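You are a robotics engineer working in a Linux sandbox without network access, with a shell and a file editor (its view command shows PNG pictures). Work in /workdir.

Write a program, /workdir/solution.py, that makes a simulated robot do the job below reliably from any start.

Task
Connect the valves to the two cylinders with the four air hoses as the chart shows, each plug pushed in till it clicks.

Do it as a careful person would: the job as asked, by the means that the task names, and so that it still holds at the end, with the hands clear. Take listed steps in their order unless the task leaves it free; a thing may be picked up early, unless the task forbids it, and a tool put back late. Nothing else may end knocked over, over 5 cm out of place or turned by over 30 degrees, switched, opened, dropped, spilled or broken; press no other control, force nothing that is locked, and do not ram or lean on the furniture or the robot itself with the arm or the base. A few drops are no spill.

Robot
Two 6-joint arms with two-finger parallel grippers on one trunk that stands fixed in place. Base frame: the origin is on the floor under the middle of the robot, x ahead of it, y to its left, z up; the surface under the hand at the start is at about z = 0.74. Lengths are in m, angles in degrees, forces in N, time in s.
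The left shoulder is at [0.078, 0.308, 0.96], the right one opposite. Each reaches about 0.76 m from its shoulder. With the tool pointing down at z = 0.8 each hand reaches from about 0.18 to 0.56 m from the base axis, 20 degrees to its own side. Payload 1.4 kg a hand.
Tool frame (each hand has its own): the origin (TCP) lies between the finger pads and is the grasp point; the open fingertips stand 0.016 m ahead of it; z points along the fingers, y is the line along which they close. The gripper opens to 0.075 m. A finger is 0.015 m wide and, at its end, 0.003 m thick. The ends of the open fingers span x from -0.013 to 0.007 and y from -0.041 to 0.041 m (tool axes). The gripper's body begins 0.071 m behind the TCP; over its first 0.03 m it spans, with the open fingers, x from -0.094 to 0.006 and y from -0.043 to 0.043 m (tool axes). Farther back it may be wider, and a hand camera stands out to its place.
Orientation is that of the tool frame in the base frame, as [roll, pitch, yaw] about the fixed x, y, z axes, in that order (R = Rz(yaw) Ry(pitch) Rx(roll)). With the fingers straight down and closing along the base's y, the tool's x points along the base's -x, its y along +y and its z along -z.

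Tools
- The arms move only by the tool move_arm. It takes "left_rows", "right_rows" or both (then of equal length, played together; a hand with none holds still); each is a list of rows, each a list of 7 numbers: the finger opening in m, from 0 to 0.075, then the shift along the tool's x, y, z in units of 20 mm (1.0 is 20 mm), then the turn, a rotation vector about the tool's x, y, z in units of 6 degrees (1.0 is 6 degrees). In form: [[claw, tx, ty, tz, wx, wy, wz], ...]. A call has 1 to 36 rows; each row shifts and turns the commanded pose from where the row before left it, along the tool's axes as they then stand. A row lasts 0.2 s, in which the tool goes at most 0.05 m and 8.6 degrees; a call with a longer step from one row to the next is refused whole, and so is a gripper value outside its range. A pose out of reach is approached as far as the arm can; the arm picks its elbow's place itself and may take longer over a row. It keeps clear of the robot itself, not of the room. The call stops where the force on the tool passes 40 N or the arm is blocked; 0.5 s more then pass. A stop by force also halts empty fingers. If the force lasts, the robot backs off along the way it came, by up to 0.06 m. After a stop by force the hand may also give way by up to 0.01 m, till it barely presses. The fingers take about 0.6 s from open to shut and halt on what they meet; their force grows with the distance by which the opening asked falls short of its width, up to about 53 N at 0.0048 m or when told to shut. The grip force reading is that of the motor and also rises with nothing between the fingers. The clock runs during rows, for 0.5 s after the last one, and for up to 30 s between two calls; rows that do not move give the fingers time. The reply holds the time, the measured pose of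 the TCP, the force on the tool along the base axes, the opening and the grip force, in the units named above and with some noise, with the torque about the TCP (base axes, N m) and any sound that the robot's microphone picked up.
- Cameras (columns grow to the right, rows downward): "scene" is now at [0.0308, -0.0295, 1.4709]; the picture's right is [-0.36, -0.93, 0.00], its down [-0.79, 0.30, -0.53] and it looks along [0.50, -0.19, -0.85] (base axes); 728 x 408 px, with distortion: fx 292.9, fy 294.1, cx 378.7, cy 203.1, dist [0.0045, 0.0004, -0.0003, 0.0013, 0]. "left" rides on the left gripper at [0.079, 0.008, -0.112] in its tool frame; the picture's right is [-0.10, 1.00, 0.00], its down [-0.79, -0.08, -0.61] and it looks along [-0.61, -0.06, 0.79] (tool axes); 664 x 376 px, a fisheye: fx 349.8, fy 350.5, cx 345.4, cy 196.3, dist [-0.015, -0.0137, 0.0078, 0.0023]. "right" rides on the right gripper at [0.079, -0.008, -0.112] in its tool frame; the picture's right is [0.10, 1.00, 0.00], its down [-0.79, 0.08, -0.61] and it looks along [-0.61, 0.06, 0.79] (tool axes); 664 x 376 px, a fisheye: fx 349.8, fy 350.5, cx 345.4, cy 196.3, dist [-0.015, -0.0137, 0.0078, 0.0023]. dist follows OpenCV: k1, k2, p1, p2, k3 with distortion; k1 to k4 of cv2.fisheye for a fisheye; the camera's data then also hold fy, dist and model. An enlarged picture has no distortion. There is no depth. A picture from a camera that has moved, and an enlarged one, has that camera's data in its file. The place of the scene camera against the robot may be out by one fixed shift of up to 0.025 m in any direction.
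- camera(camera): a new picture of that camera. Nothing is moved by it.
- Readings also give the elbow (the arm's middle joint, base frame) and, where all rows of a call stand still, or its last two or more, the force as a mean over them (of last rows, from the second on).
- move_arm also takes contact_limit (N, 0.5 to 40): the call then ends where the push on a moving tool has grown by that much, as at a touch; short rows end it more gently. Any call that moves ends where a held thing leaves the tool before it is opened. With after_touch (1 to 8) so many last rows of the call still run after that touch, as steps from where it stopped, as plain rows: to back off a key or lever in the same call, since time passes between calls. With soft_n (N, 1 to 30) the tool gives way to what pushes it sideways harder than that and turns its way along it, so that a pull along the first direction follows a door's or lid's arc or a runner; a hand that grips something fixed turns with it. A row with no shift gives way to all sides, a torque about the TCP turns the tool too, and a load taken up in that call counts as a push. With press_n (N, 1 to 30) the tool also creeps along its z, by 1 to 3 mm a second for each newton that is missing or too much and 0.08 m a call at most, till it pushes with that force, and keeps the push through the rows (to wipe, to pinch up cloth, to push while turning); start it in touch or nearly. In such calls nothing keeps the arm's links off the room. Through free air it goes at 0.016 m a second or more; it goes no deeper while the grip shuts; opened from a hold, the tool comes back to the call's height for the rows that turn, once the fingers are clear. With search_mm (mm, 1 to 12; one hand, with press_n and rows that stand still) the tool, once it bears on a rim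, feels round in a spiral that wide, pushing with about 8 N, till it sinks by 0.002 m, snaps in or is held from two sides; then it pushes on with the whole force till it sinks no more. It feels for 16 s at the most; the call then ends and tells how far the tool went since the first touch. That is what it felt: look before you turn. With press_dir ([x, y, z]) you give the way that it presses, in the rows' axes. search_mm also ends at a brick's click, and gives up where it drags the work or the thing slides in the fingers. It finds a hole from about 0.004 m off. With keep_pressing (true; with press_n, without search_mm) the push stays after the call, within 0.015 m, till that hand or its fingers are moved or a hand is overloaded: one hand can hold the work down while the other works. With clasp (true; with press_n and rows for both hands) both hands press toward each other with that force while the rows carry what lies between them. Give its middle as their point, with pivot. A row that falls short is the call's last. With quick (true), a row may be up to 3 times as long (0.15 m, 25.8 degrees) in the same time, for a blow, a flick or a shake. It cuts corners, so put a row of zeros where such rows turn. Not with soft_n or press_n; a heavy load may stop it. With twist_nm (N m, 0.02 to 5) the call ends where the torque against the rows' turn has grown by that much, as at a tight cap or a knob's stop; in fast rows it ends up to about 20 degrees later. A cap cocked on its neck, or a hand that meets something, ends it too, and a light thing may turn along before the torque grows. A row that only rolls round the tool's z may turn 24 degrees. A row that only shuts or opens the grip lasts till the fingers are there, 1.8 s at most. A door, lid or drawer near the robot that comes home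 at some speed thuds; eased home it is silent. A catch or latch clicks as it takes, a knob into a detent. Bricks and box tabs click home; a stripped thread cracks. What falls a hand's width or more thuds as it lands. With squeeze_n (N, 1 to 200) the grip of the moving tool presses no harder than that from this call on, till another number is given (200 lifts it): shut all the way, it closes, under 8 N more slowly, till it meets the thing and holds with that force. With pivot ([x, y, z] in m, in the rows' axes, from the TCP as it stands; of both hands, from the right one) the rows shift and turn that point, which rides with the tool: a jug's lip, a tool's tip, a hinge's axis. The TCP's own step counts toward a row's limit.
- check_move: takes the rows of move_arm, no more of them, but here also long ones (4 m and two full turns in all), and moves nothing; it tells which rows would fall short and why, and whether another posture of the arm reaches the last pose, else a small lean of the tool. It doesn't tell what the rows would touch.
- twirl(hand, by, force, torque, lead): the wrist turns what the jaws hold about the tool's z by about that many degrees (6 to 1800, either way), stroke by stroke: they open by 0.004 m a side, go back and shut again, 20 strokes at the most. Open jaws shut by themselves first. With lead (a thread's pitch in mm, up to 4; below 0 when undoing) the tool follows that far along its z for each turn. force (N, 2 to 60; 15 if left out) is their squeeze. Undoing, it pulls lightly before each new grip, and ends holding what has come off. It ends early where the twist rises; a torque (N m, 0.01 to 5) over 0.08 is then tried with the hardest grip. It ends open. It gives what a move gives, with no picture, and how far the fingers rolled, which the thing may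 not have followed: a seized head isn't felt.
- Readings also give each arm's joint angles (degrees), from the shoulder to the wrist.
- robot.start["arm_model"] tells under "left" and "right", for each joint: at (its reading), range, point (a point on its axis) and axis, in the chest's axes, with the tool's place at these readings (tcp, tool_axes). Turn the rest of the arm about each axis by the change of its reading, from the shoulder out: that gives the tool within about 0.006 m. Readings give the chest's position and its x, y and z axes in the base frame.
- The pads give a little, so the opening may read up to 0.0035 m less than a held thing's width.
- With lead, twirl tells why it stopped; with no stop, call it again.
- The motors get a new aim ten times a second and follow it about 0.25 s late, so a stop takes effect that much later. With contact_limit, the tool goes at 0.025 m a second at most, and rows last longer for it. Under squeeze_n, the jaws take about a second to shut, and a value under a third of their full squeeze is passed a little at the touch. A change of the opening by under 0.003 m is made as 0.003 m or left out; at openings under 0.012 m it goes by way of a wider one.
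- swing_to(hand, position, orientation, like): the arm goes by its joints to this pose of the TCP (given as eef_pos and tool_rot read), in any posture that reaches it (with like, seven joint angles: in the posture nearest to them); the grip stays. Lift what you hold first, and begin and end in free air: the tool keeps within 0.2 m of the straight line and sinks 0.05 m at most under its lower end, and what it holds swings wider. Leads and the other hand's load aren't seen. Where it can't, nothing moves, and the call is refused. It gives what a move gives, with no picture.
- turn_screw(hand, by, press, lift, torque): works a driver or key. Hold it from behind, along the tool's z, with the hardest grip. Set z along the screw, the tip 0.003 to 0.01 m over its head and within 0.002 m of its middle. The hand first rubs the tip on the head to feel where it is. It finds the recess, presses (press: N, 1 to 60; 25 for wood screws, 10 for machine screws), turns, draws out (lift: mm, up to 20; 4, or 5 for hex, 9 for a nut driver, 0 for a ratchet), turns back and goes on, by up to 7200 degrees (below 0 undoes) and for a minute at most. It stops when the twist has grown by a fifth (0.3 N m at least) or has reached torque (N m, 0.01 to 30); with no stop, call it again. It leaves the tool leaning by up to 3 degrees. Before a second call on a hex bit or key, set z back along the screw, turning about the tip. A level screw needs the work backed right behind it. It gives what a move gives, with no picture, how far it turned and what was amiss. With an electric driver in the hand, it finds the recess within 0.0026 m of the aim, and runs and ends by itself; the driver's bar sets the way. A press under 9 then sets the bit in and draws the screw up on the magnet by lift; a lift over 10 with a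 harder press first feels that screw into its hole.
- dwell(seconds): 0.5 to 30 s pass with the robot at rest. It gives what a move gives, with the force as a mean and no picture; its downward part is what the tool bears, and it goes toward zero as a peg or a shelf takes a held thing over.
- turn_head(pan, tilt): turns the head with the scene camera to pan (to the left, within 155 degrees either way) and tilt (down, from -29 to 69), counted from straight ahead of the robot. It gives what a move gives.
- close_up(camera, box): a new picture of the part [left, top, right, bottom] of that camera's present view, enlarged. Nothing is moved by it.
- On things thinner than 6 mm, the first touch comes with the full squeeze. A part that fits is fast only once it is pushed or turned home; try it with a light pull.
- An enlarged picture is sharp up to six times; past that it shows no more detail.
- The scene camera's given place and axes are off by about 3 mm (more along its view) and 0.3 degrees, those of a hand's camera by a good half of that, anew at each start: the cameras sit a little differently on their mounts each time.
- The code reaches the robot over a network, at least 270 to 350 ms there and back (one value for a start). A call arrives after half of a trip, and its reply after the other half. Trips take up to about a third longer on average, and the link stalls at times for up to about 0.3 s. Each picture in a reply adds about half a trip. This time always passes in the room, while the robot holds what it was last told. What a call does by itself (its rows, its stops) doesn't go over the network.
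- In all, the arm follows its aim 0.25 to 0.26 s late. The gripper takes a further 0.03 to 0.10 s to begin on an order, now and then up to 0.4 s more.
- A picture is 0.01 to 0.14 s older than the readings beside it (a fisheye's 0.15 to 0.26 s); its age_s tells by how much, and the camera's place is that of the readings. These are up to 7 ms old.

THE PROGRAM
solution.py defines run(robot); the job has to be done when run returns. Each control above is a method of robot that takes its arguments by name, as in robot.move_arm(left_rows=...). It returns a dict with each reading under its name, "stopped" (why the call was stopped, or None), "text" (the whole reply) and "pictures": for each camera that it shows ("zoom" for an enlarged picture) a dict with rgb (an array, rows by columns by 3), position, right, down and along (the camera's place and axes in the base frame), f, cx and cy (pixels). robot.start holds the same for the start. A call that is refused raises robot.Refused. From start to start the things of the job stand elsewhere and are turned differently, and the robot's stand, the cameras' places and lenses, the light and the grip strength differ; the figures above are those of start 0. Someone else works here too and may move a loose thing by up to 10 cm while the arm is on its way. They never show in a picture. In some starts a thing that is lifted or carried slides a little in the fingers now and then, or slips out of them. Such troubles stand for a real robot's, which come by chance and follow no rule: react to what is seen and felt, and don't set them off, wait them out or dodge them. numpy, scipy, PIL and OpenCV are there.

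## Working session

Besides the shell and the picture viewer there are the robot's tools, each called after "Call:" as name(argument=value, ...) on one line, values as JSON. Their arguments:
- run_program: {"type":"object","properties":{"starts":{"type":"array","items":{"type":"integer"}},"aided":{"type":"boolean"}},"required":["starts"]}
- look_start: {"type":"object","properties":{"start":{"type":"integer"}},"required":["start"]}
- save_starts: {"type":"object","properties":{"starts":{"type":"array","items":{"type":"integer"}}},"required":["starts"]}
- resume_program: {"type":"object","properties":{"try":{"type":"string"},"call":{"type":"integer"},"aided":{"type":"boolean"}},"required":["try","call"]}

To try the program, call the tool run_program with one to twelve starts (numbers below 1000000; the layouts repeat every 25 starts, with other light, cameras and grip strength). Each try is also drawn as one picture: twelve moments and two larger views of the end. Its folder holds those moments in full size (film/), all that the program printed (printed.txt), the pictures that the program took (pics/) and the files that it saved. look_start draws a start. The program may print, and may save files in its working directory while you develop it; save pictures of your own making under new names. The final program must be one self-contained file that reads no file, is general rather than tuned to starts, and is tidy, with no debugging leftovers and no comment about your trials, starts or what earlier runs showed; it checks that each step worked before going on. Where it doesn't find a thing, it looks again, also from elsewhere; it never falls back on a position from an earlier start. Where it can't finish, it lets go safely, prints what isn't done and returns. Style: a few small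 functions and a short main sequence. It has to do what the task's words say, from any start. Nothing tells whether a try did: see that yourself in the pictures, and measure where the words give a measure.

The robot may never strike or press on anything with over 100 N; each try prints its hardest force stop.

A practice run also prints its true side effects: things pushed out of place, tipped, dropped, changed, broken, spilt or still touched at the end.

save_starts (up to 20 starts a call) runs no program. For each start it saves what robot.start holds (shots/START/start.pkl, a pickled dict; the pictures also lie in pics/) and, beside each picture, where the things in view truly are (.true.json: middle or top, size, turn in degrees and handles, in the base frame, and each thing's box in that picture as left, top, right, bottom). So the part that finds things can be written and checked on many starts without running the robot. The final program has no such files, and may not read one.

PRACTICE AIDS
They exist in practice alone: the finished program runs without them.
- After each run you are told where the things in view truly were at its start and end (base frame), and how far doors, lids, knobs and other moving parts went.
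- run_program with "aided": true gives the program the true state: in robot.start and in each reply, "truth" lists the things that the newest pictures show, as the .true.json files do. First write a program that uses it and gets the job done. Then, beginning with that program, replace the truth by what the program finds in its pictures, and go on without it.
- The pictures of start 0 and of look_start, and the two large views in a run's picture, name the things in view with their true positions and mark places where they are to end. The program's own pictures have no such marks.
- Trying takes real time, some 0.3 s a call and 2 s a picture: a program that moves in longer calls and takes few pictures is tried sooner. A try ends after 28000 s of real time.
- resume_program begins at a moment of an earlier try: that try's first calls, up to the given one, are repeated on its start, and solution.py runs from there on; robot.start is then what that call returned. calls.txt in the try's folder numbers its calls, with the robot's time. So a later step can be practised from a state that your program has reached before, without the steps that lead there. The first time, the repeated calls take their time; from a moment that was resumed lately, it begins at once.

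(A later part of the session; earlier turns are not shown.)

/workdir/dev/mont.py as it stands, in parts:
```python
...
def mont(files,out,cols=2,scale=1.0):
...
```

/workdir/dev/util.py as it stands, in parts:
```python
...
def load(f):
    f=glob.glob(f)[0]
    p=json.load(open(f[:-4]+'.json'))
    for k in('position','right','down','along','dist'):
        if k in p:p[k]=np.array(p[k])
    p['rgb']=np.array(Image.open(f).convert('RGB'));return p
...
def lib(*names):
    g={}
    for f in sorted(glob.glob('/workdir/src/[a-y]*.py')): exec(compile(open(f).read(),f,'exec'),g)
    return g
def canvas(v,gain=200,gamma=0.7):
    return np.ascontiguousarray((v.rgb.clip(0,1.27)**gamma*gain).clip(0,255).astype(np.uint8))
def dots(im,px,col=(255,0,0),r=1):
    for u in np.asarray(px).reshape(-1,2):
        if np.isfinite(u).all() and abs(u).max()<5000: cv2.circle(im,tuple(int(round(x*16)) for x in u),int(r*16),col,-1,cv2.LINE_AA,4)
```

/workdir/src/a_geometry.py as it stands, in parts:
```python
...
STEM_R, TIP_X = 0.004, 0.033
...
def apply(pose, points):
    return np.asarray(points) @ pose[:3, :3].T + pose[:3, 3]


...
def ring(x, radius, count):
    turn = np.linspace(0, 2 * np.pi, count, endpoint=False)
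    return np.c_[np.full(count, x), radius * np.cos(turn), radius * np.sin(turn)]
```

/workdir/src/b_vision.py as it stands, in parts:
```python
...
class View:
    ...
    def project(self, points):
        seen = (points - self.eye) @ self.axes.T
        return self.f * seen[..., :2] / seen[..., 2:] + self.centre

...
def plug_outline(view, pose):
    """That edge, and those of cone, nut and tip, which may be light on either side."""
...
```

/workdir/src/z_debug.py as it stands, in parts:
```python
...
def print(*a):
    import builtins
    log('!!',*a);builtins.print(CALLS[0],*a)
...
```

View /workdir/dev/m.png

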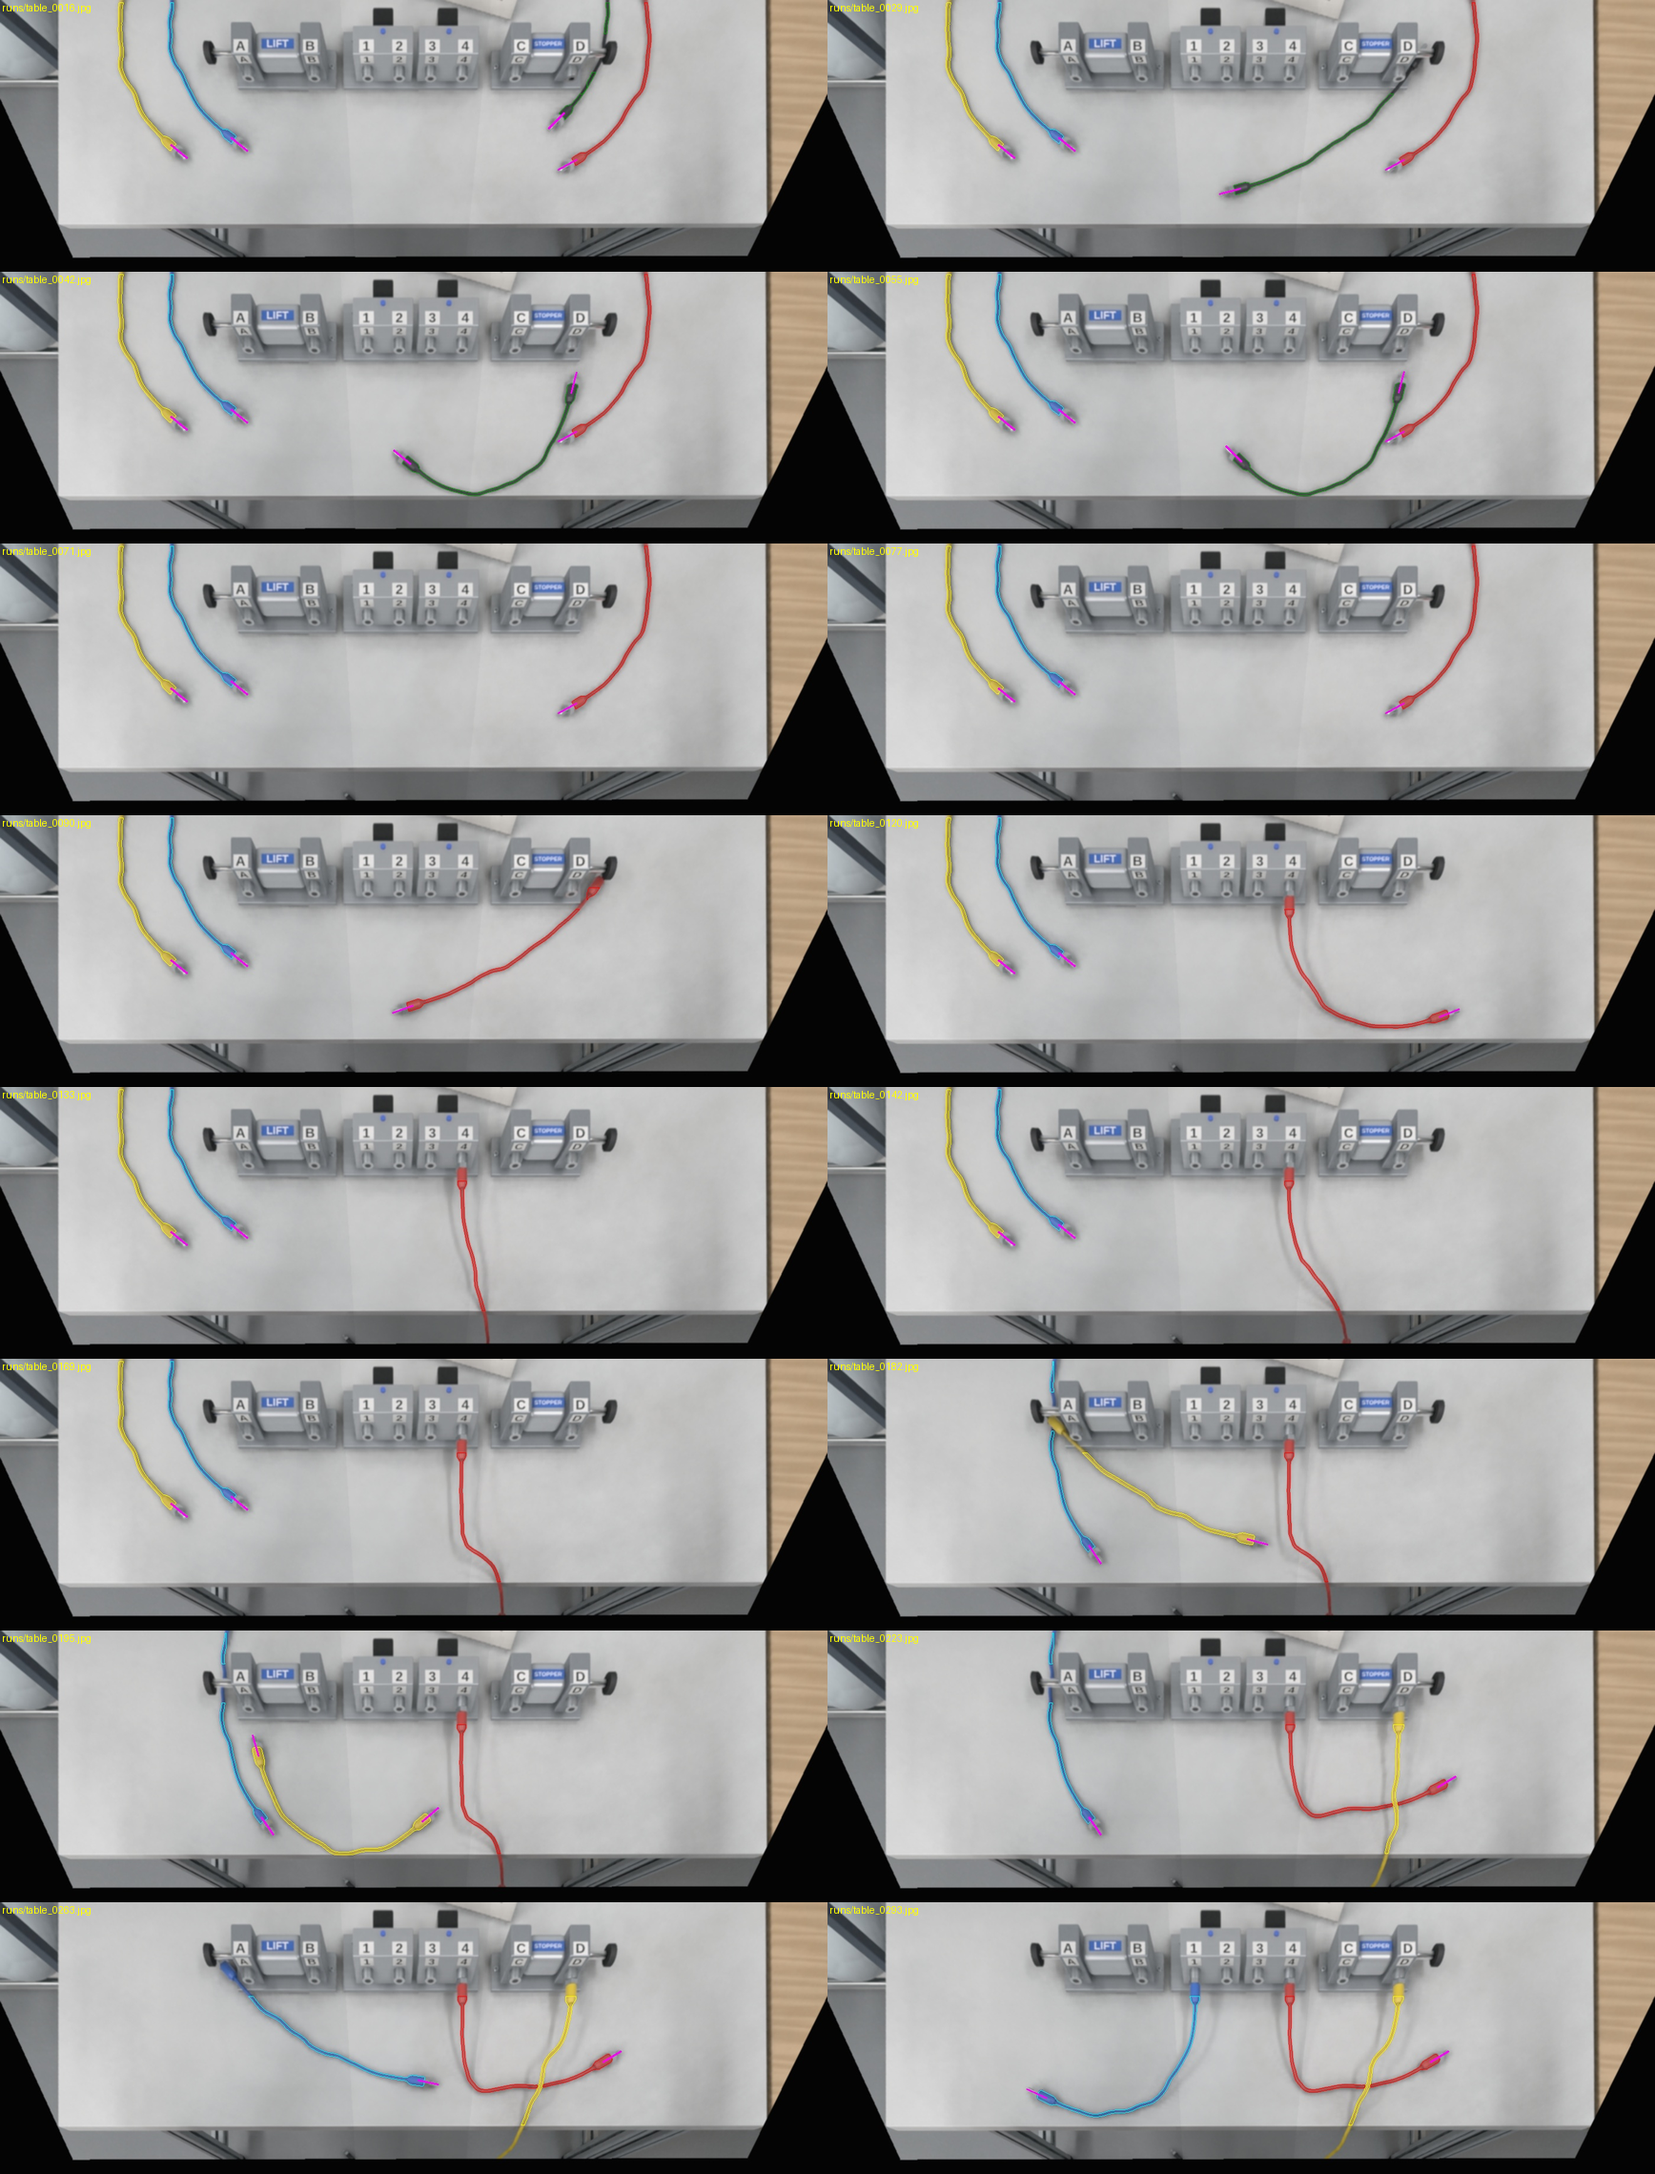

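View /workdir/runs/024_start21/film.png

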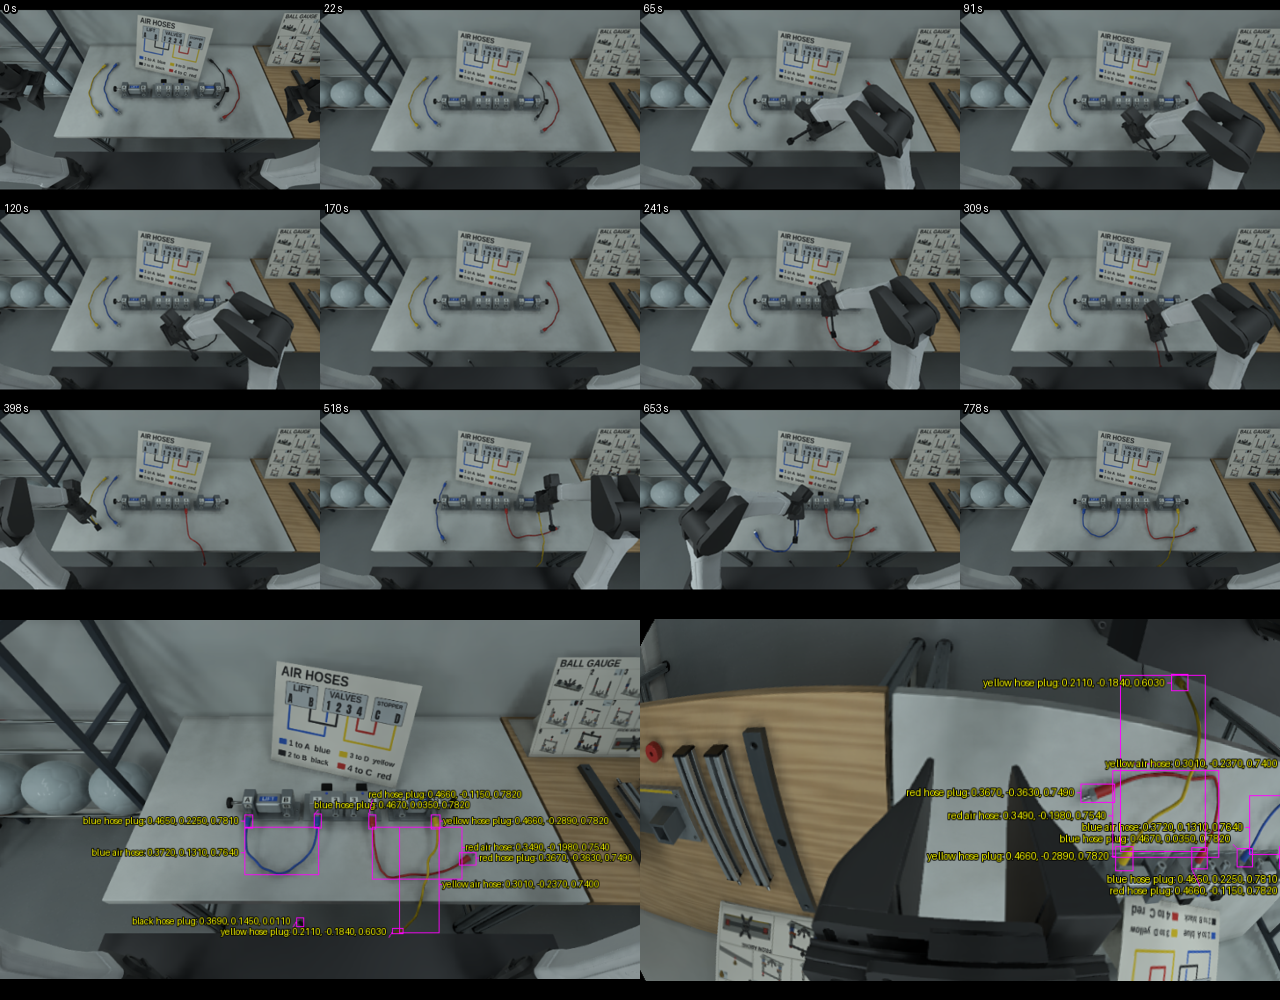

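```bash
cd /workdir && for s in 1 5 16; do echo "== $s"; grep -E "pick|fetch|!!|lay|held|push|gap" runs/024_start$s/log.txt | cut -c1-105 | sed 's/the force on the tool changed.*/CL/; s/\[ 2.  0. 12.\] //' | head -75; done; ls runs/024_start1/table* | tr '\n' ' ' | sed 's#runs/024_start1/table_##g'
```

```text
== 1
 16 pick black right [ -55.2 -381.5    8.7] [155.   0.   0.] [ -0.  15. 180.] for B
 23   gap 0.0148
 23   lay [-165.     0.     8.7] [115.   0.   0.] 0.23611843276660072
 29 fetch black left [-152.   -28.2    3. ] [106.6   0.    0. ] 0.04
 32   hose gap 0.0044 [-1.8  1.7  2.8]
 32   lay [-165.     0.     8.7] [25.  0.  0.] 0.235841567104784
 38 pick black right [-179.7   12.8    8.7] [50.  0.  0.] fwd for B
 45   gap 0.0146
 45   lay [-165.     0.     8.7] [25.  0.  0.] 0.235841567104784
 51 pick black left [-178.7   10.8    8.7] [45.  0.  0.] fwd for B
 58   gap 0.0146
 62   held [ 4.2 -2.5  5. ] [-0.9 28.   0. ] 48 0.0146
 62 !! black hose: the black plug can't be seen in the fingers
 67 !! black hose: the black hose is not in sight
 69 !! black hose: the black hose is not in sight
 71 !! black hose: the black hose is not in sight
 73 pick red right [-162.9 -355.8    8.7] [120.   0.   0.] [ -0.  15. 180.] for 4
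 80   gap 0.0148
 80   lay [-165.     0.     8.7] [115.   0.   0.] 0.23611843276660072
 86 pick red right [-160.9    5.9    8.7] [105.   0.   0.] fwd for 4
 93   gap 0.0146
 97   held [-2.9  0.8  0.6] [-0.1  0.8  0. ] 112 0.0146
103   held [-3.   0.5  0.6] [0.  0.8 0. ] 123 0.0146
109 !! red hose: the right arm stopped: stopped in row 17 (right hand): the arm was blocked; the commande
114 fetch red right [-44.1 -83.2   3. ] [5.8 0.  0. ] 0.04
117   hose gap 0.0127 [-2.3 -1.5  3.5]
117 !! red hose: the fingers didn't close on the hose
122 fetch red right [-44.  -85.5   3. ] [7.4 0.  0. ] 0.04
125   hose gap 0.013 [-3.  -0.8  5.7]
125 !! red hose: the fingers didn't close on the hose
130 fetch red right [-44.  -85.7   3. ] [7.7 0.  0. ] 0.04
133   hose gap 0.0187 [-2.1 -5.4  7.6]
133 !! red hose: the fingers didn't close on the hose
138 pick yellow left [-110.5  418.9    8.7] [-150.    0.    0.] [ -0.  15. 180.] for D
145   gap 0.0146
145   lay [-165.     0.     8.7] [-125.    0.    0.] 0.09902190353656876
151 pick yellow left [-154.    -8.     8.7] [-100.    0.    0.] fwd for D
158   gap 0.0143
158   lay [-165.     0.     8.7] [-35.   0.   0.] 0.0912648333331857
164 pick yellow right [-168.8  -10.9    8.7] [-50.   0.   0.] fwd for D
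171   gap 0.0146
175   held [-2.6  0.7 -0.1] [-0.4  1.5 -0. ] 113 0.0146
181   held [-2.4 -0.2 -0.4] [-0.5  1.4 -0. ] 122 0.0146
187 !! yellow hose: the right arm stopped: stopped in row 14 (right hand): the arm was blocked; the comma
192 fetch yellow right [-145.1 -264.4    3. ] [-171.3    0.     0. ] 0.07
195   hose gap 0.0036 [-3.  -0.4 11.1]
195   lay [-165.     0.     8.7] [-35.   0.   0.] 0.09109703331023607
196 !! yellow hose: the right arm stopped: stopped in row 6 (right hand): CL
201 fetch yellow right [-144. -267.    3.] [-166.5    0.     0. ] 0.07
204   hose gap 0.0031 [-1.3 -0.9  8.8]
204   lay [-165.     0.     8.7] [-35.   0.   0.] 0.09109703331023607
205 !! yellow hose: the right arm stopped: stopped in row 4 (right hand): CL
210 fetch yellow right [-146.7 -269.7    3. ] [-168.3    0.     0. ] 0.07
213   hose gap 0.0031 [-1.  -0.1  7.1]
213   lay [-165.     0.     8.7] [-35.   0.   0.] 0.09109703331023607
214 !! yellow hose: the right arm stopped: stopped in row 4 (right hand): CL
219 pick blue left [-75.9 255.9   8.7] [-145.    0.    0.] [ -0.  15. 180.] for 1
226   gap 0.0146
226   lay [-165.     0.     8.7] [-125.    0.    0.] 0.09902190353656876
232 pick blue left [-153.    -4.     8.7] [-95.   0.   0.] fwd for 1
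239   gap 0.0143
243   held [-1.1 -2.3 -0.2] [0.1 1.2 0. ] 104 0.0143
249   held [-1.8 -2.4 -0.3] [-0.   1.2 -0. ] 112 0.0143
255   push 24 [14.7 -1.1  0.8] [-0.1  1.1 -0.2] [ 0.3 -1.4  1.5] True
262 pick blue left [-194.5  325.     8.7] [70.  0.  0.] [-8.  0. 12.] [180.  10. 180.] for A
269   gap 0.0146
269   lay [-165.   265.     8.7] [65.  0.  0.] 0.34249253645821237
275 pick blue left [-197.5  322.1    8.7] [75.  0.  0.] [ -0.  15. 180.] for A
282   gap 0.0146
282   lay [-165.   265.     8.7] [65.  0.  0.] 0.34249253645821237
288 pick blue left [-195.5  324.     8.7] [75.  0.  0.] [ -0.  15. 180.] for A
295   gap 0.0146
295   lay [-165.   265.     8.7] [65.  0.  0.] 0.34249253645821237
301 pick blue left [-191.5  323.     8.7] [75.  0.  0.] fwd for A
308   gap 0.0146
== 5
 16 pick black right [ -73.7 -321.2    8.7] [135.   0.   0.] [ -0.  15. 180.] for B
 23   gap 0.0145
 23   lay [-165.     0.     8.7] [125.   0.   0.] 0.23375016329479292
 29 pick black right [-161.6   -2.     8.7] [100.   0.   0.] fwd for B
 36   gap 0.0145
 36   lay [-165.     0.     8.7] [35.  0.  0.] 0.2273243024740756
 42 pick black left [-170.5   13.8    8.7] [55.  0.  0.] fwd for B
 49   gap 0.0145
 53   held [3.3 0.4 4.4] [ 0.2 27.1  0. ] 62 0.0145
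 53 !! black hose: the black plug can't be seen in the fingers
 58 !! black hose: the black hose is not in sight
 60 !! black hose: the black hose is not in sight
 62 !! black hose: the black hose is not in sight
 64 pick red right [-134.  -442.7    8.7] [140.   0.   0.] [ -0.  15. 180.] for 4
 71   gap 0.0145
 71   lay [-165.     0.     8.7] [125.   0.   0.] 0.23375016329479292
 77 pick red right [-162.6    4.9    8.7] [105.   0.   0.] fwd for 4
 84   gap 0.0142
 88   held [ 3.1  1.9 -0.5] [-1.6  2.1 -0. ] 60 0.0142
 88 !! red hose: the red plug can't be seen in the fingers
 93 pick red right [-74.7 -68.2   8.7] [5. 0. 0.] fwd for 4
100   gap 0.0142
104   held [-3.   0.9  1.4] [-0.2  1.6  0. ] 111 0.0142
110   held [-3.1  1.   1.3] [-0.1  1.4  0. ] 113 0.0142
116   push 24 [14.6  0.4  1. ] [0.2 1.  0.2] [-0.9 -0.2  2. ] True
123 fetch red right [-179.5  -79.2    3. ] [179.4   0.    0. ] 0.04
126   hose gap 0.0041 [-0.2 -0.4  4. ]
126   lay [-165.  -160.     8.7] [-45.   0.   0.] 0.38373067658669474
127 !! red hose: the right arm stopped: stopped in row 15 (right hand): CL
132 fetch red right [-186.8 -132.5    3. ] [-143.8    0.     0. ] 0.04
135   hose gap 0.0035 [ 0.4 -0.7  5.5]
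135   lay [-165.  -160.     8.7] [-45.   0.   0.] 0.38373067658669474
136 !! red hose: the right arm stopped: stopped in row 13 (right hand): CL
141 fetch red right [-186.9 -128.4    3. ] [-136.1    0.     0. ] 0.04
144   hose gap 0.0035 [-1.4 -0.2  6.4]
144   lay [-165.  -160.     8.7] [-45.   0.   0.] 0.38373067658669474
145 !! red hose: the right arm stopped: stopped in row 10 (right hand): CL
150 fetch red right [-186.9 -132.4    3. ] [-134.1    0.     0. ] 0.04
153   hose gap 0.0038 [-0.2  0.2  4.2]
153   lay [-165.  -160.     8.7] [-45.   0.   0.] 0.38373067658669474
154 !! red hose: the right arm stopped: stopped in row 10 (right hand): CL
159 pick yellow left [-155.7  405.1    8.7] [-140.    0.    0.] [ -0.  15. 180.] for D
166   gap 0.0145
166   lay [-165.     0.     8.7] [-125.    0.    0.] 0.06453794251012644
172 pick yellow left [-150.8    1.     8.7] [-100.    0.    0.] fwd for D
179   gap 0.0145
179   lay [-165.     0.     8.7] [-25.   0.   0.] 0.06523610891953305
185 pick yellow left [-178.4  -14.8    8.7] [-55.   0.   0.] fwd for D
192   gap 0.0142
192   lay [-165.     0.     8.7] [-25.   0.   0.] 0.06523610891953305
198 pick yellow left [-177.5  -11.9    8.7] [-50.   0.   0.] fwd for D
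205   gap 0.0145
205   lay [-165.     0.     8.7] [-25.   0.   0.] 0.06523610891953305
211 pick yellow left [-177.5  -13.8    8.7] [-55.   0.   0.] fwd for D
218   gap 0.0145
218   lay [-165.     0.     8.7] [-25.   0.   0.] 0.06523610891953305
224 pick yellow left [-171.5  -13.8    8.7] [-50.   0.   0.] fwd for D
231   gap 0.0145
231   lay [-165.     0.     8.7] [-25.   0.   0.] 0.06544381881672273
237 pick yellow left [-178.4  -10.9    8.7] [-55.   0.   0.] fwd for D
244   gap 0.0145
244   lay [-165.     0.     8.7] [-25.   0.   0.] 0.06523610891953305
250 pick yellow right [-168.6   -5.9    8.7] [-45.   0.   0.] fwd for D
257   gap 0.0145
261   held [-1.4  1.4  2.6] [ -0.5 -15.2   0. ] 121 0.0145
267   held [-1.9  1.4  3.2] [ -0.4 -15.1  -0. ] 130 0.0145
273 !! yellow hose: the right arm stopped: stopped in row 14 (right hand): the arm was blocked; the comma
278 fetch yellow right [-179.2 -257.4    3. ] [162.8   0.    0. ] 0.04
281 !! yellow hose: the right arm stopped: stopped in row 1 (right hand): the force on the tool passed it
286 fetch yellow right [-179.4 -257.3    3. ] [159.1   0.    0. ] 0.04
289   hose gap 0.0041 [ 0.2 -1.6  8.4]
289   lay [-165.     0.     8.7] [-25.   0.   0.] 0.0739528313476099
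290 !! yellow hose: the right arm stopped: stopped in row 10 (right hand): CL
295 fetch yellow right [-180.6 -221.7    3. ] [157.6   0.    0. ] 0.04
298   hose gap 0.0038 [ 0.1 -1.8  6. ]
== 16
 16 pick black right [ -37.5 -332.6    8.7] [145.   0.   0.] [ -0.  15. 180.] for B
 23   gap 0.0144
 23   lay [-165.     0.     8.7] [125.   0.   0.] 0.31723084360461495
 29 pick black right [-154.1   -2.6    8.7] [100.   0.   0.] fwd for B
 36   gap 0.0144
 36   lay [-165.     0.     8.7] [35.  0.  0.] 0.3136713235638935
 42 pick black left [-165.    -0.6    8.7] [45.  0.  0.] fwd for B
 49   gap 0.0144
 53   held [ 5.3 -1.   3.1] [ 0.2 28.8  0. ] 62 0.0144
 53 !! black hose: the black plug can't be seen in the fingers
 58 !! black hose: the black hose is not in sight
 60 !! black hose: the black hose is not in sight
 62 !! black hose: the black hose is not in sight
 64 pick red right [ -79.  -448.2    8.7] [145.   0.   0.] [ -0.  15. 180.] for 4
 71   gap 0.0144
 71   lay [-165.     0.     8.7] [125.   0.   0.] 0.31723084360461495
 77 pick red right [-155.1   -0.6    8.7] [100.   0.   0.] fwd for 4
 84   gap 0.0144
 88   held [-4.4  1.5  0.6] [ 0.1  1.  -0. ] 105 0.0144
 94   held [-4.4  1.6  0.6] [-0.  1. -0.] 117 0.0144
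100   push 24 [14.7 -0.2  1.1] [ 0.2  0.8 -0. ] [0.7 0.7 1.9] True
107 pick red right [-158.  -338.5    8.7] [-65.   0.   0.] fwd for C
114   gap 0.0144
118   held [-2.1  1.8  1.2] [-0.5  0.7 -0. ] 105 0.0144
124   held [-2.3  0.8  1.7] [-0.5  0.7  0. ] 113 0.0144
130 !! red hose: the right arm stopped: stopped in row 15 (right hand): the arm was blocked; the commande
135 fetch red right [ -43.9 -168.8    3. ] [-0.  0.  0.] 0.04
138   hose gap 0.0159 [-2.3  0.6  4.4]
138 !! red hose: the fingers didn't close on the hose
143 fetch red right [ -43.7 -169.8    3. ] [0. 0. 0.] 0.04
146   hose gap 0.0163 [-1.9  0.4  4.3]
146 !! red hose: the fingers didn't close on the hose
151 fetch red right [ -43.4 -170.5    3. ] [2. 0. 0.] 0.04
154   hose gap 0.0163 [-1.7  0.9  5. ]
154 !! red hose: the fingers didn't close on the hose
159 pick yellow left [-145.2  383.7    8.7] [-130.    0.    0.] [ -0.  15. 180.] for D
166   gap 0.0144
166   lay [-165.     0.     8.7] [-125.    0.    0.] 0.06296592681439558
172 pick yellow left [-144.2    2.3    8.7] [-100.    0.    0.] fwd for D
179   gap 0.0144
179   lay [-165.     0.     8.7] [-35.   0.   0.] 0.05789026656570901
185 pick yellow left [-158.    -5.6    8.7] [-65.   0.   0.] fwd for D
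192   gap 0.0144
192   lay [-165.     0.     8.7] [-35.   0.   0.] 0.05789026656570901
198 pick yellow left [-156.1   -2.6    8.7] [-60.   0.   0.] fwd for D
205   gap 0.0144
205   lay [-165.     0.     8.7] [-35.   0.   0.] 0.05789026656570901
211 pick yellow left [-170.9  -11.5    8.7] [-65.   0.   0.] fwd for D
218   gap 0.0181
218 !! yellow hose: the fingers didn't close on the yellow plug's body
223 pick yellow left [-166.9  -14.4    8.7] [-65.   0.   0.] fwd for D
230   gap 0.0144
230   lay [-165.     0.     8.7] [-35.   0.   0.] 0.05789026656570901
236 pick yellow left [-161.   -14.4    8.7] [-60.   0.   0.] fwd for D
243   gap 0.0144
243   lay [-165.     0.     8.7] [-35.   0.   0.] 0.05789026656570901
249 pick yellow left [-160.   -14.4    8.7] [-60.   0.   0.] fwd for D
256   gap 0.0185
256 !! yellow hose: the fingers didn't close on the yellow plug's body
261 pick yellow left [-158.   -17.4    8.7] [-60.   0.   0.] fwd for D
268   gap 0.0144
268   lay [-165.     0.     8.7] [-35.   0.   0.] 0.05789026656570901
274 pick yellow left [-162.   -12.5    8.7] [-60.   0.   0.] fwd for D
281   gap 0.0144
281   lay [-165.     0.     8.7] [-35.   0.   0.] 0.05789026656570901
287 pick yellow left [-162.   -13.5    8.7] [-60.   0.   0.] fwd for D
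294   gap 0.0185
294 !! yellow hose: the fingers didn't close on the yellow plug's body
299 pick yellow left [-160.   -16.4    8.7] [-60.   0.   0.] fwd for D
306   gap 0.0144
306   lay [-165.     0.     8.7] [-35.   0.   0.] 0.05789026656570901
312 pick blue left [-142.2  254.3    8.7] [-150.    0.    0.] [ -0.  15. 180.] for 1
319   gap 0.0144
319   lay [-105.     0.     8.7] [-125.    0.    0.] 0.020905126643512666
325 pick blue left [-95.8  -2.6   8.7] [-100.    0.    0.] fwd for 1
0014.jpg 0016.jpg 0029.jpg 0038.jpg 0051.jpg 0067.jpg 0069.jpg 0071.jpg 0073.jpg 0086.jpg 0114.jpg 0122.jpg 0130.jpg 0138.jpg 0151.jpg 0164.jpg 0192.jpg 0201.jpg 0210.jpg 0219.jpg 0232.jpg 0262.jpg 0275.jpg 0288.jpg 0301.jpg 0329.jpg 0337.jpg 0345.jpg 0353.jpg 
```

```bash
cd /workdir && cat dev/mont.py dev/util.py dev/build.sh; cat dev/x2h.py | head -30; python3 dev/mont.py 4 0.33 runs/024_start{1,5,16}/table_*.jpg; python3 -c "
from PIL import Image; print(Image.open('dev/m.png').size)"
```

```text
import sys
from PIL import Image, ImageDraw
def mont(files,out,cols=2,scale=1.0):
    ims=[Image.open(f).convert('RGB') if isinstance(f,str) else Image.fromarray(f) for f in files]
    ims=[i.resize((int(i.width*scale),int(i.height*scale)),Image.LANCZOS) if scale!=1 else i for i in ims]
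    w=max(i.width for i in ims);h=max(i.height for i in ims)
    rows=(len(ims)+cols-1)//cols
    M=Image.new('RGB',(w*cols,h*rows))
    for k,i in enumerate(ims):
        if isinstance(files[k],str): ImageDraw.Draw(i).text((2,2),'/'.join(files[k].split('/')[-3::2]),fill=(255,255,0))
        M.paste(i,((k%cols)*w,(k//cols)*h))
    M.save(out)
if __name__=='__main__':
    mont(sys.argv[3:],'/workdir/dev/m.png',int(sys.argv[1]),float(sys.argv[2]))
import numpy as np, json, cv2, glob, sys, os, pickle
from PIL import Image
sys.path.insert(0,'/workdir/dev')
from mont import mont
np.set_printoptions(precision=4,suppress=True,linewidth=200)
def load(f):
    f=glob.glob(f)[0]
    p=json.load(open(f[:-4]+'.json'))
    for k in('position','right','down','along','dist'):
        if k in p:p[k]=np.array(p[k])
    p['rgb']=np.array(Image.open(f).convert('RGB'));return p
def ray(p,uv):
    uv=np.asarray(uv,float)
    x=(uv[...,0]-p['cx'])/p['f'];y=(uv[...,1]-p['cy'])/p.get('fy',p['f'])
    return x[...,None]*p['right']+y[...,None]*p['down']+p['along']
def onplane(p,uv,val,ax=2):
    d=ray(p,uv);return p['position']+d*((val-p['position'][ax])/d[...,ax])[...,None]
def lib(*names):
    g={}
    for f in sorted(glob.glob('/workdir/src/[a-y]*.py')): exec(compile(open(f).read(),f,'exec'),g)
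    return g
def canvas(v,gain=200,gamma=0.7):
    return np.ascontiguousarray((v.rgb.clip(0,1.27)**gamma*gain).clip(0,255).astype(np.uint8))
def dots(im,px,col=(255,0,0),r=1):
    for u in np.asarray(px).reshape(-1,2):
        if np.isfinite(u).all() and abs(u).max()<5000: cv2.circle(im,tuple(int(round(x*16)) for x in u),int(r*16),col,-1,cv2.LINE_AA,4)
#!/bin/bash
# build.sh [final] [extra file]
cd /workdir
if [ "$1" = final ]; then cat src/[a-y]*.py | grep -v '#D$' > solution.py; else cat src/*.py $1 > solution.py; fi
python3 -c "import runpy;runpy.run_path('solution.py')" && wc -l solution.py
S={'aim': [[-0.9455356017611541, 0.06837303590090758, 0.3182570561100969, 0.44073237175769964], [0.08043053066485112, 0.996449544234737, 0.024884443561292664, 0.043073529985466874], [-0.3154256735574047, 0.049126711227986765, -0.947677798993297, 0.7905422586852852], [0.0, 0.0, 0.0, 1.0]], 'seen': [[0.9967626266215912, 0.06086347967736072, 0.05253477907054359, 0.004701292511250691], [-0.05804871464129401, 0.9968771239001456, -0.05353827204035902, 0.08238054023333366], [-0.055629244996862545, 0.0503153722647201, 0.9971829072015538, 0.03418955571303686], [0.0, 0.0, 0.0, 1.0]], 'held': [[-0.9323393832647278, 0.0016233905800196724, -0.3615807503401873, -0.0006191458296786259], [0.001602459038291682, 0.9999986520718389, 0.0003577422753183685, 0.000935643441795489], [0.36158084371075155, -0.00024588112911692796, -0.9323407279551246, 0.012224279642294014], [0.0, 0.0, 0.0, 1.0]]}
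np.set_printoptions(precision=4,suppress=True,linewidth=200)
def show(p): return f"{(p[:3,3]*1000).round(1)} {angles(p).round(1)}"
def setup(robot):
    robot.start['pictures'].update(robot.camera(camera='left')['pictures'])
    arm=Arm(robot,'left');arm.origin=frame((0.478,-0.04,0.74));arm.aim=np.array(S['aim']);arm.opening=0
    return arm,np.array(S['seen']),np.array(S['held'])
tip=frame((TIP_X,0,0));port=frame((0,PORT_Y['1'],PORT_Z))
def extra(arm): return [l for l in arm.text.split('\n') if not l.startswith(('left_','right_','chest','head','t:'))]
(1848, 3775)
```

```bash
cd /workdir && python3 dev/mont.py 3 0.42 runs/024_start1/table_0{029,038,051,114,151,164,262,301,329}.jpg runs/024_start5/table_0{029,042,093,123,172,185}.jpg runs/024_start16/table_0{029,042,107,135,172,185,211,312,325}.jpg
```

```text
(no output)
```

View /workdir/dev/m.png

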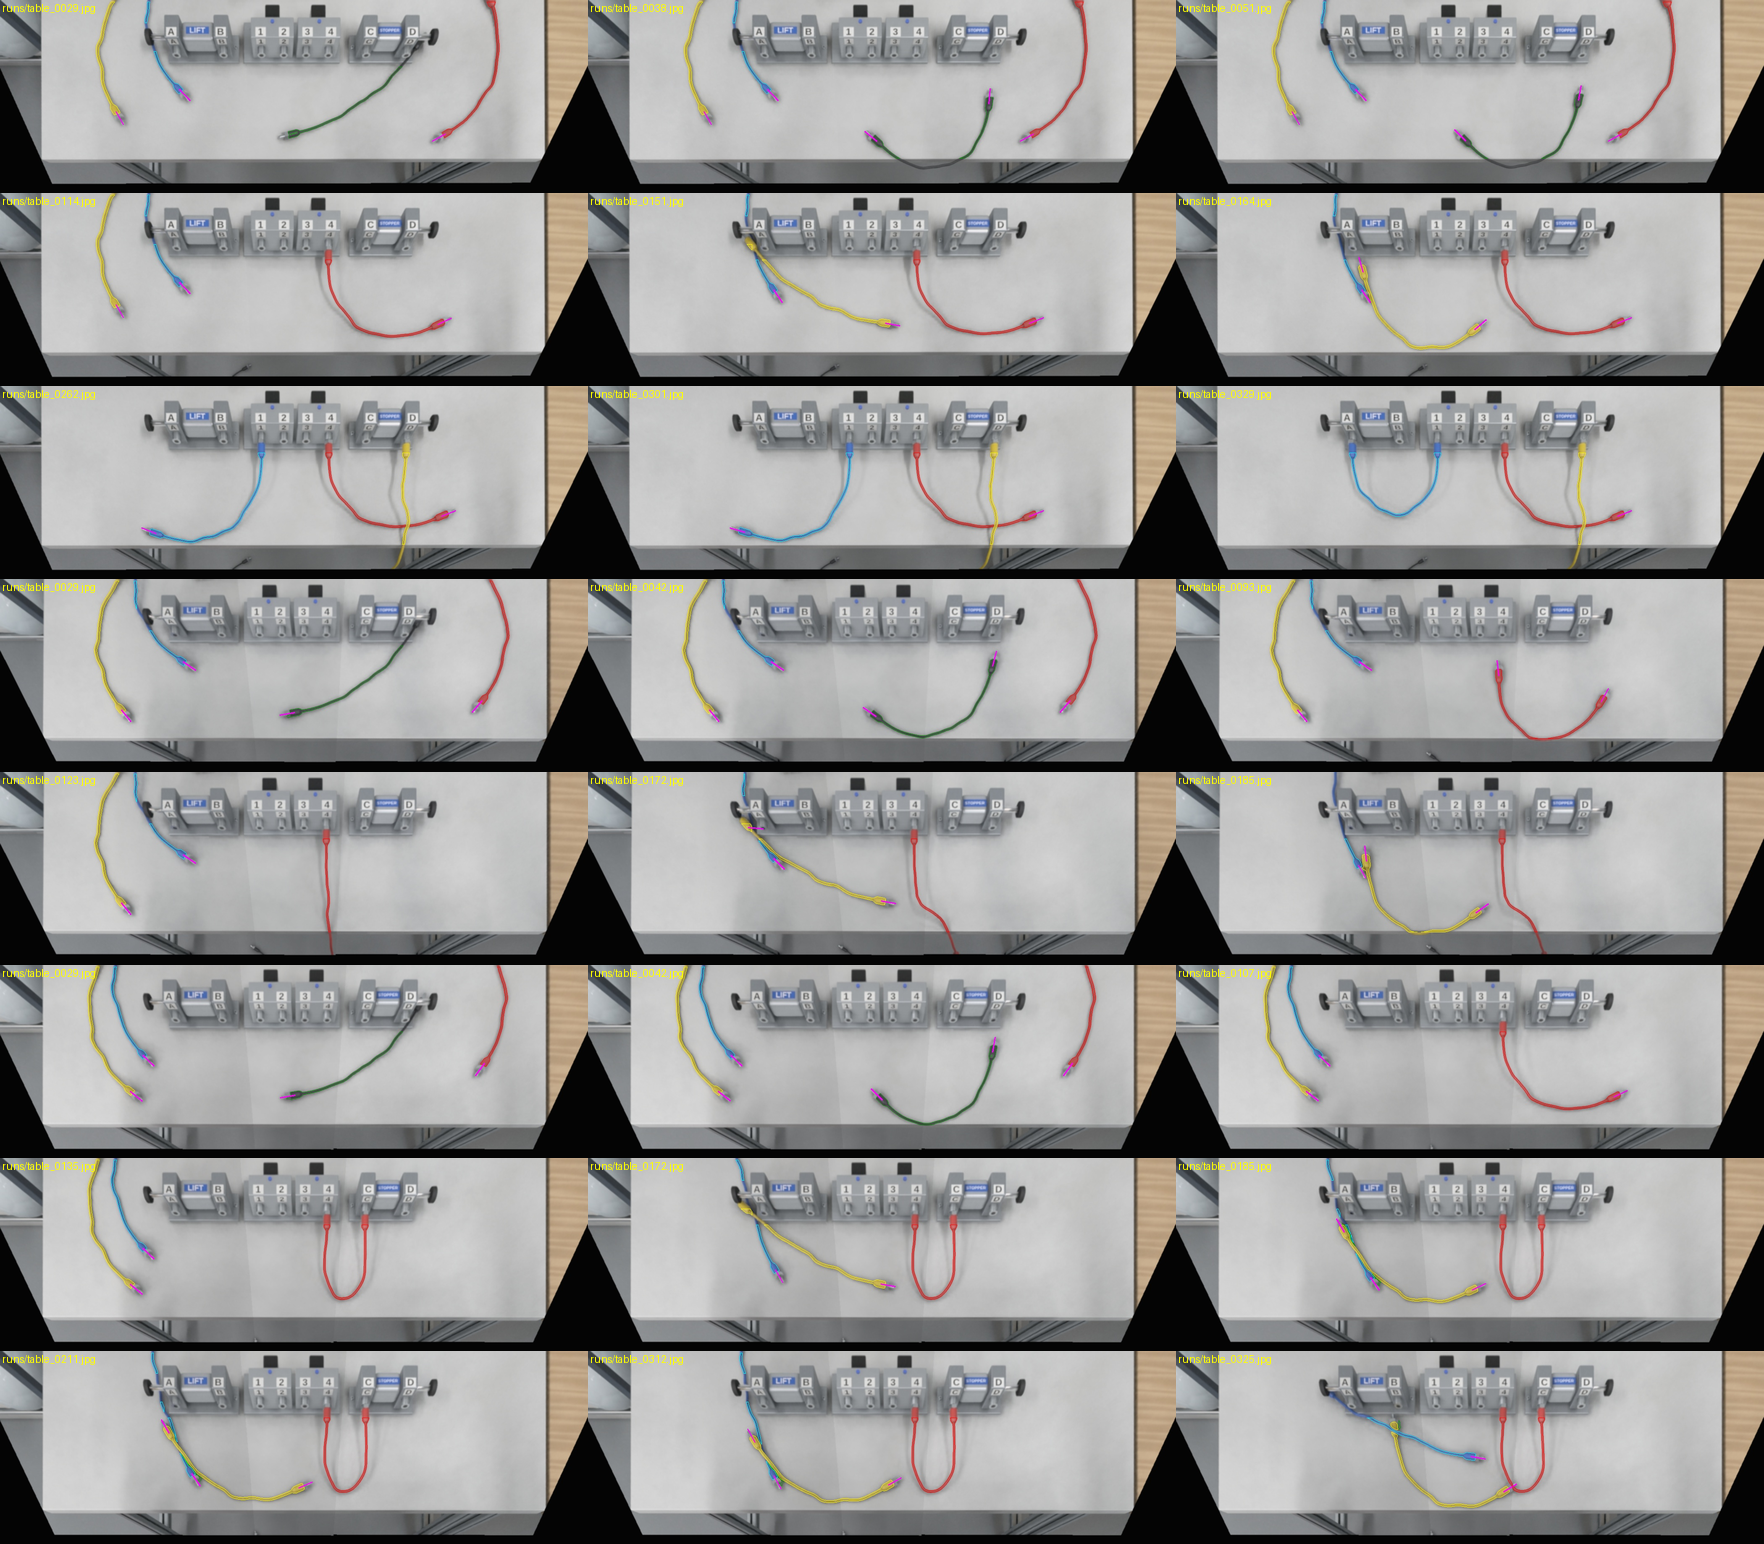

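```bash
cd /workdir && cat >> dev/util.py <<'E'
def rec(g,f):
    d,a,r=pickle.load(open(f,'rb'));v=g['View'].__new__(g['View']);v.__dict__.update(d)
    v.rgb=cv2.imdecode(d['rgb'],1).astype(np.float32)/128;v.grey=v.rgb.min(2);return v,a,r
E
cat > dev/t9.py <<'E'
from util import *
g=lib();globals().update(g)
fs=sys.argv[2:]
ims=[]
for f in fs:
    v,a,r=rec(g,f);im=canvas(v,220,0.55)
    if sys.argv[1]=='new': r=g[f.split('_',3)[-1][:-4]](v,*a)
    if sys.argv[1]!='raw':
        p,n=plug_outline(v,r[0]);dots(im,v.project(apply(r[0],p)),(0,255,0),0.8)
        dots(im,v.project(apply(r[0],ring(TIP_X,STEM_R,16))),(255,0,255),0.8)
    c=v.project(apply(a[1],(0.003,0,0))).astype(int);x=np.clip(c[0]-150,0,im.shape[1]-300)
    im=np.ascontiguousarray(im[:,x:x+300]);cv2.putText(im,f[5:25]+f' {r[1]:.0f}',(2,12),0,0.45,(255,0,255))
    ims.append(im)
mont(ims,'dev/m.png',min(6,len(ims)))
E
python3 dev/t9.py old runs/024_start21/rec_0{066,101,206,274}*held* runs/024_start1/rec_0{062,243}*held* runs/024_start5/rec_0{053,088,261,267}*held* runs/024_start16/rec_0{053,094}*held*; grep -h "blocked" runs/024*/log.txt | grep ">>" | cut -c1-80
```

```text
109      >> ['heard: snap', 'stopped in row 17 (right hand): the arm was blocked
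187      >> ['heard: snap', 'stopped in row 14 (right hand): the arm was blocked
324      >> ['heard: snap', 'stopped in row 15 (left hand): the arm was blocked;
130      >> ['heard: snap', 'stopped in row 15 (right hand): the arm was blocked
439      >> ['heard: snap', 'stopped in row 14 (left hand): the arm was blocked;
218      >> ['heard: snap', 'stopped in row 14 (right hand): the arm was blocked
316      >> ['heard: snap', 'stopped in row 14 (left hand): the arm was blocked;
273      >> ['heard: snap', 'stopped in row 14 (right hand): the arm was blocked
340      >> ['heard: snap', 'stopped in row 16 (left hand): the arm was blocked;
```

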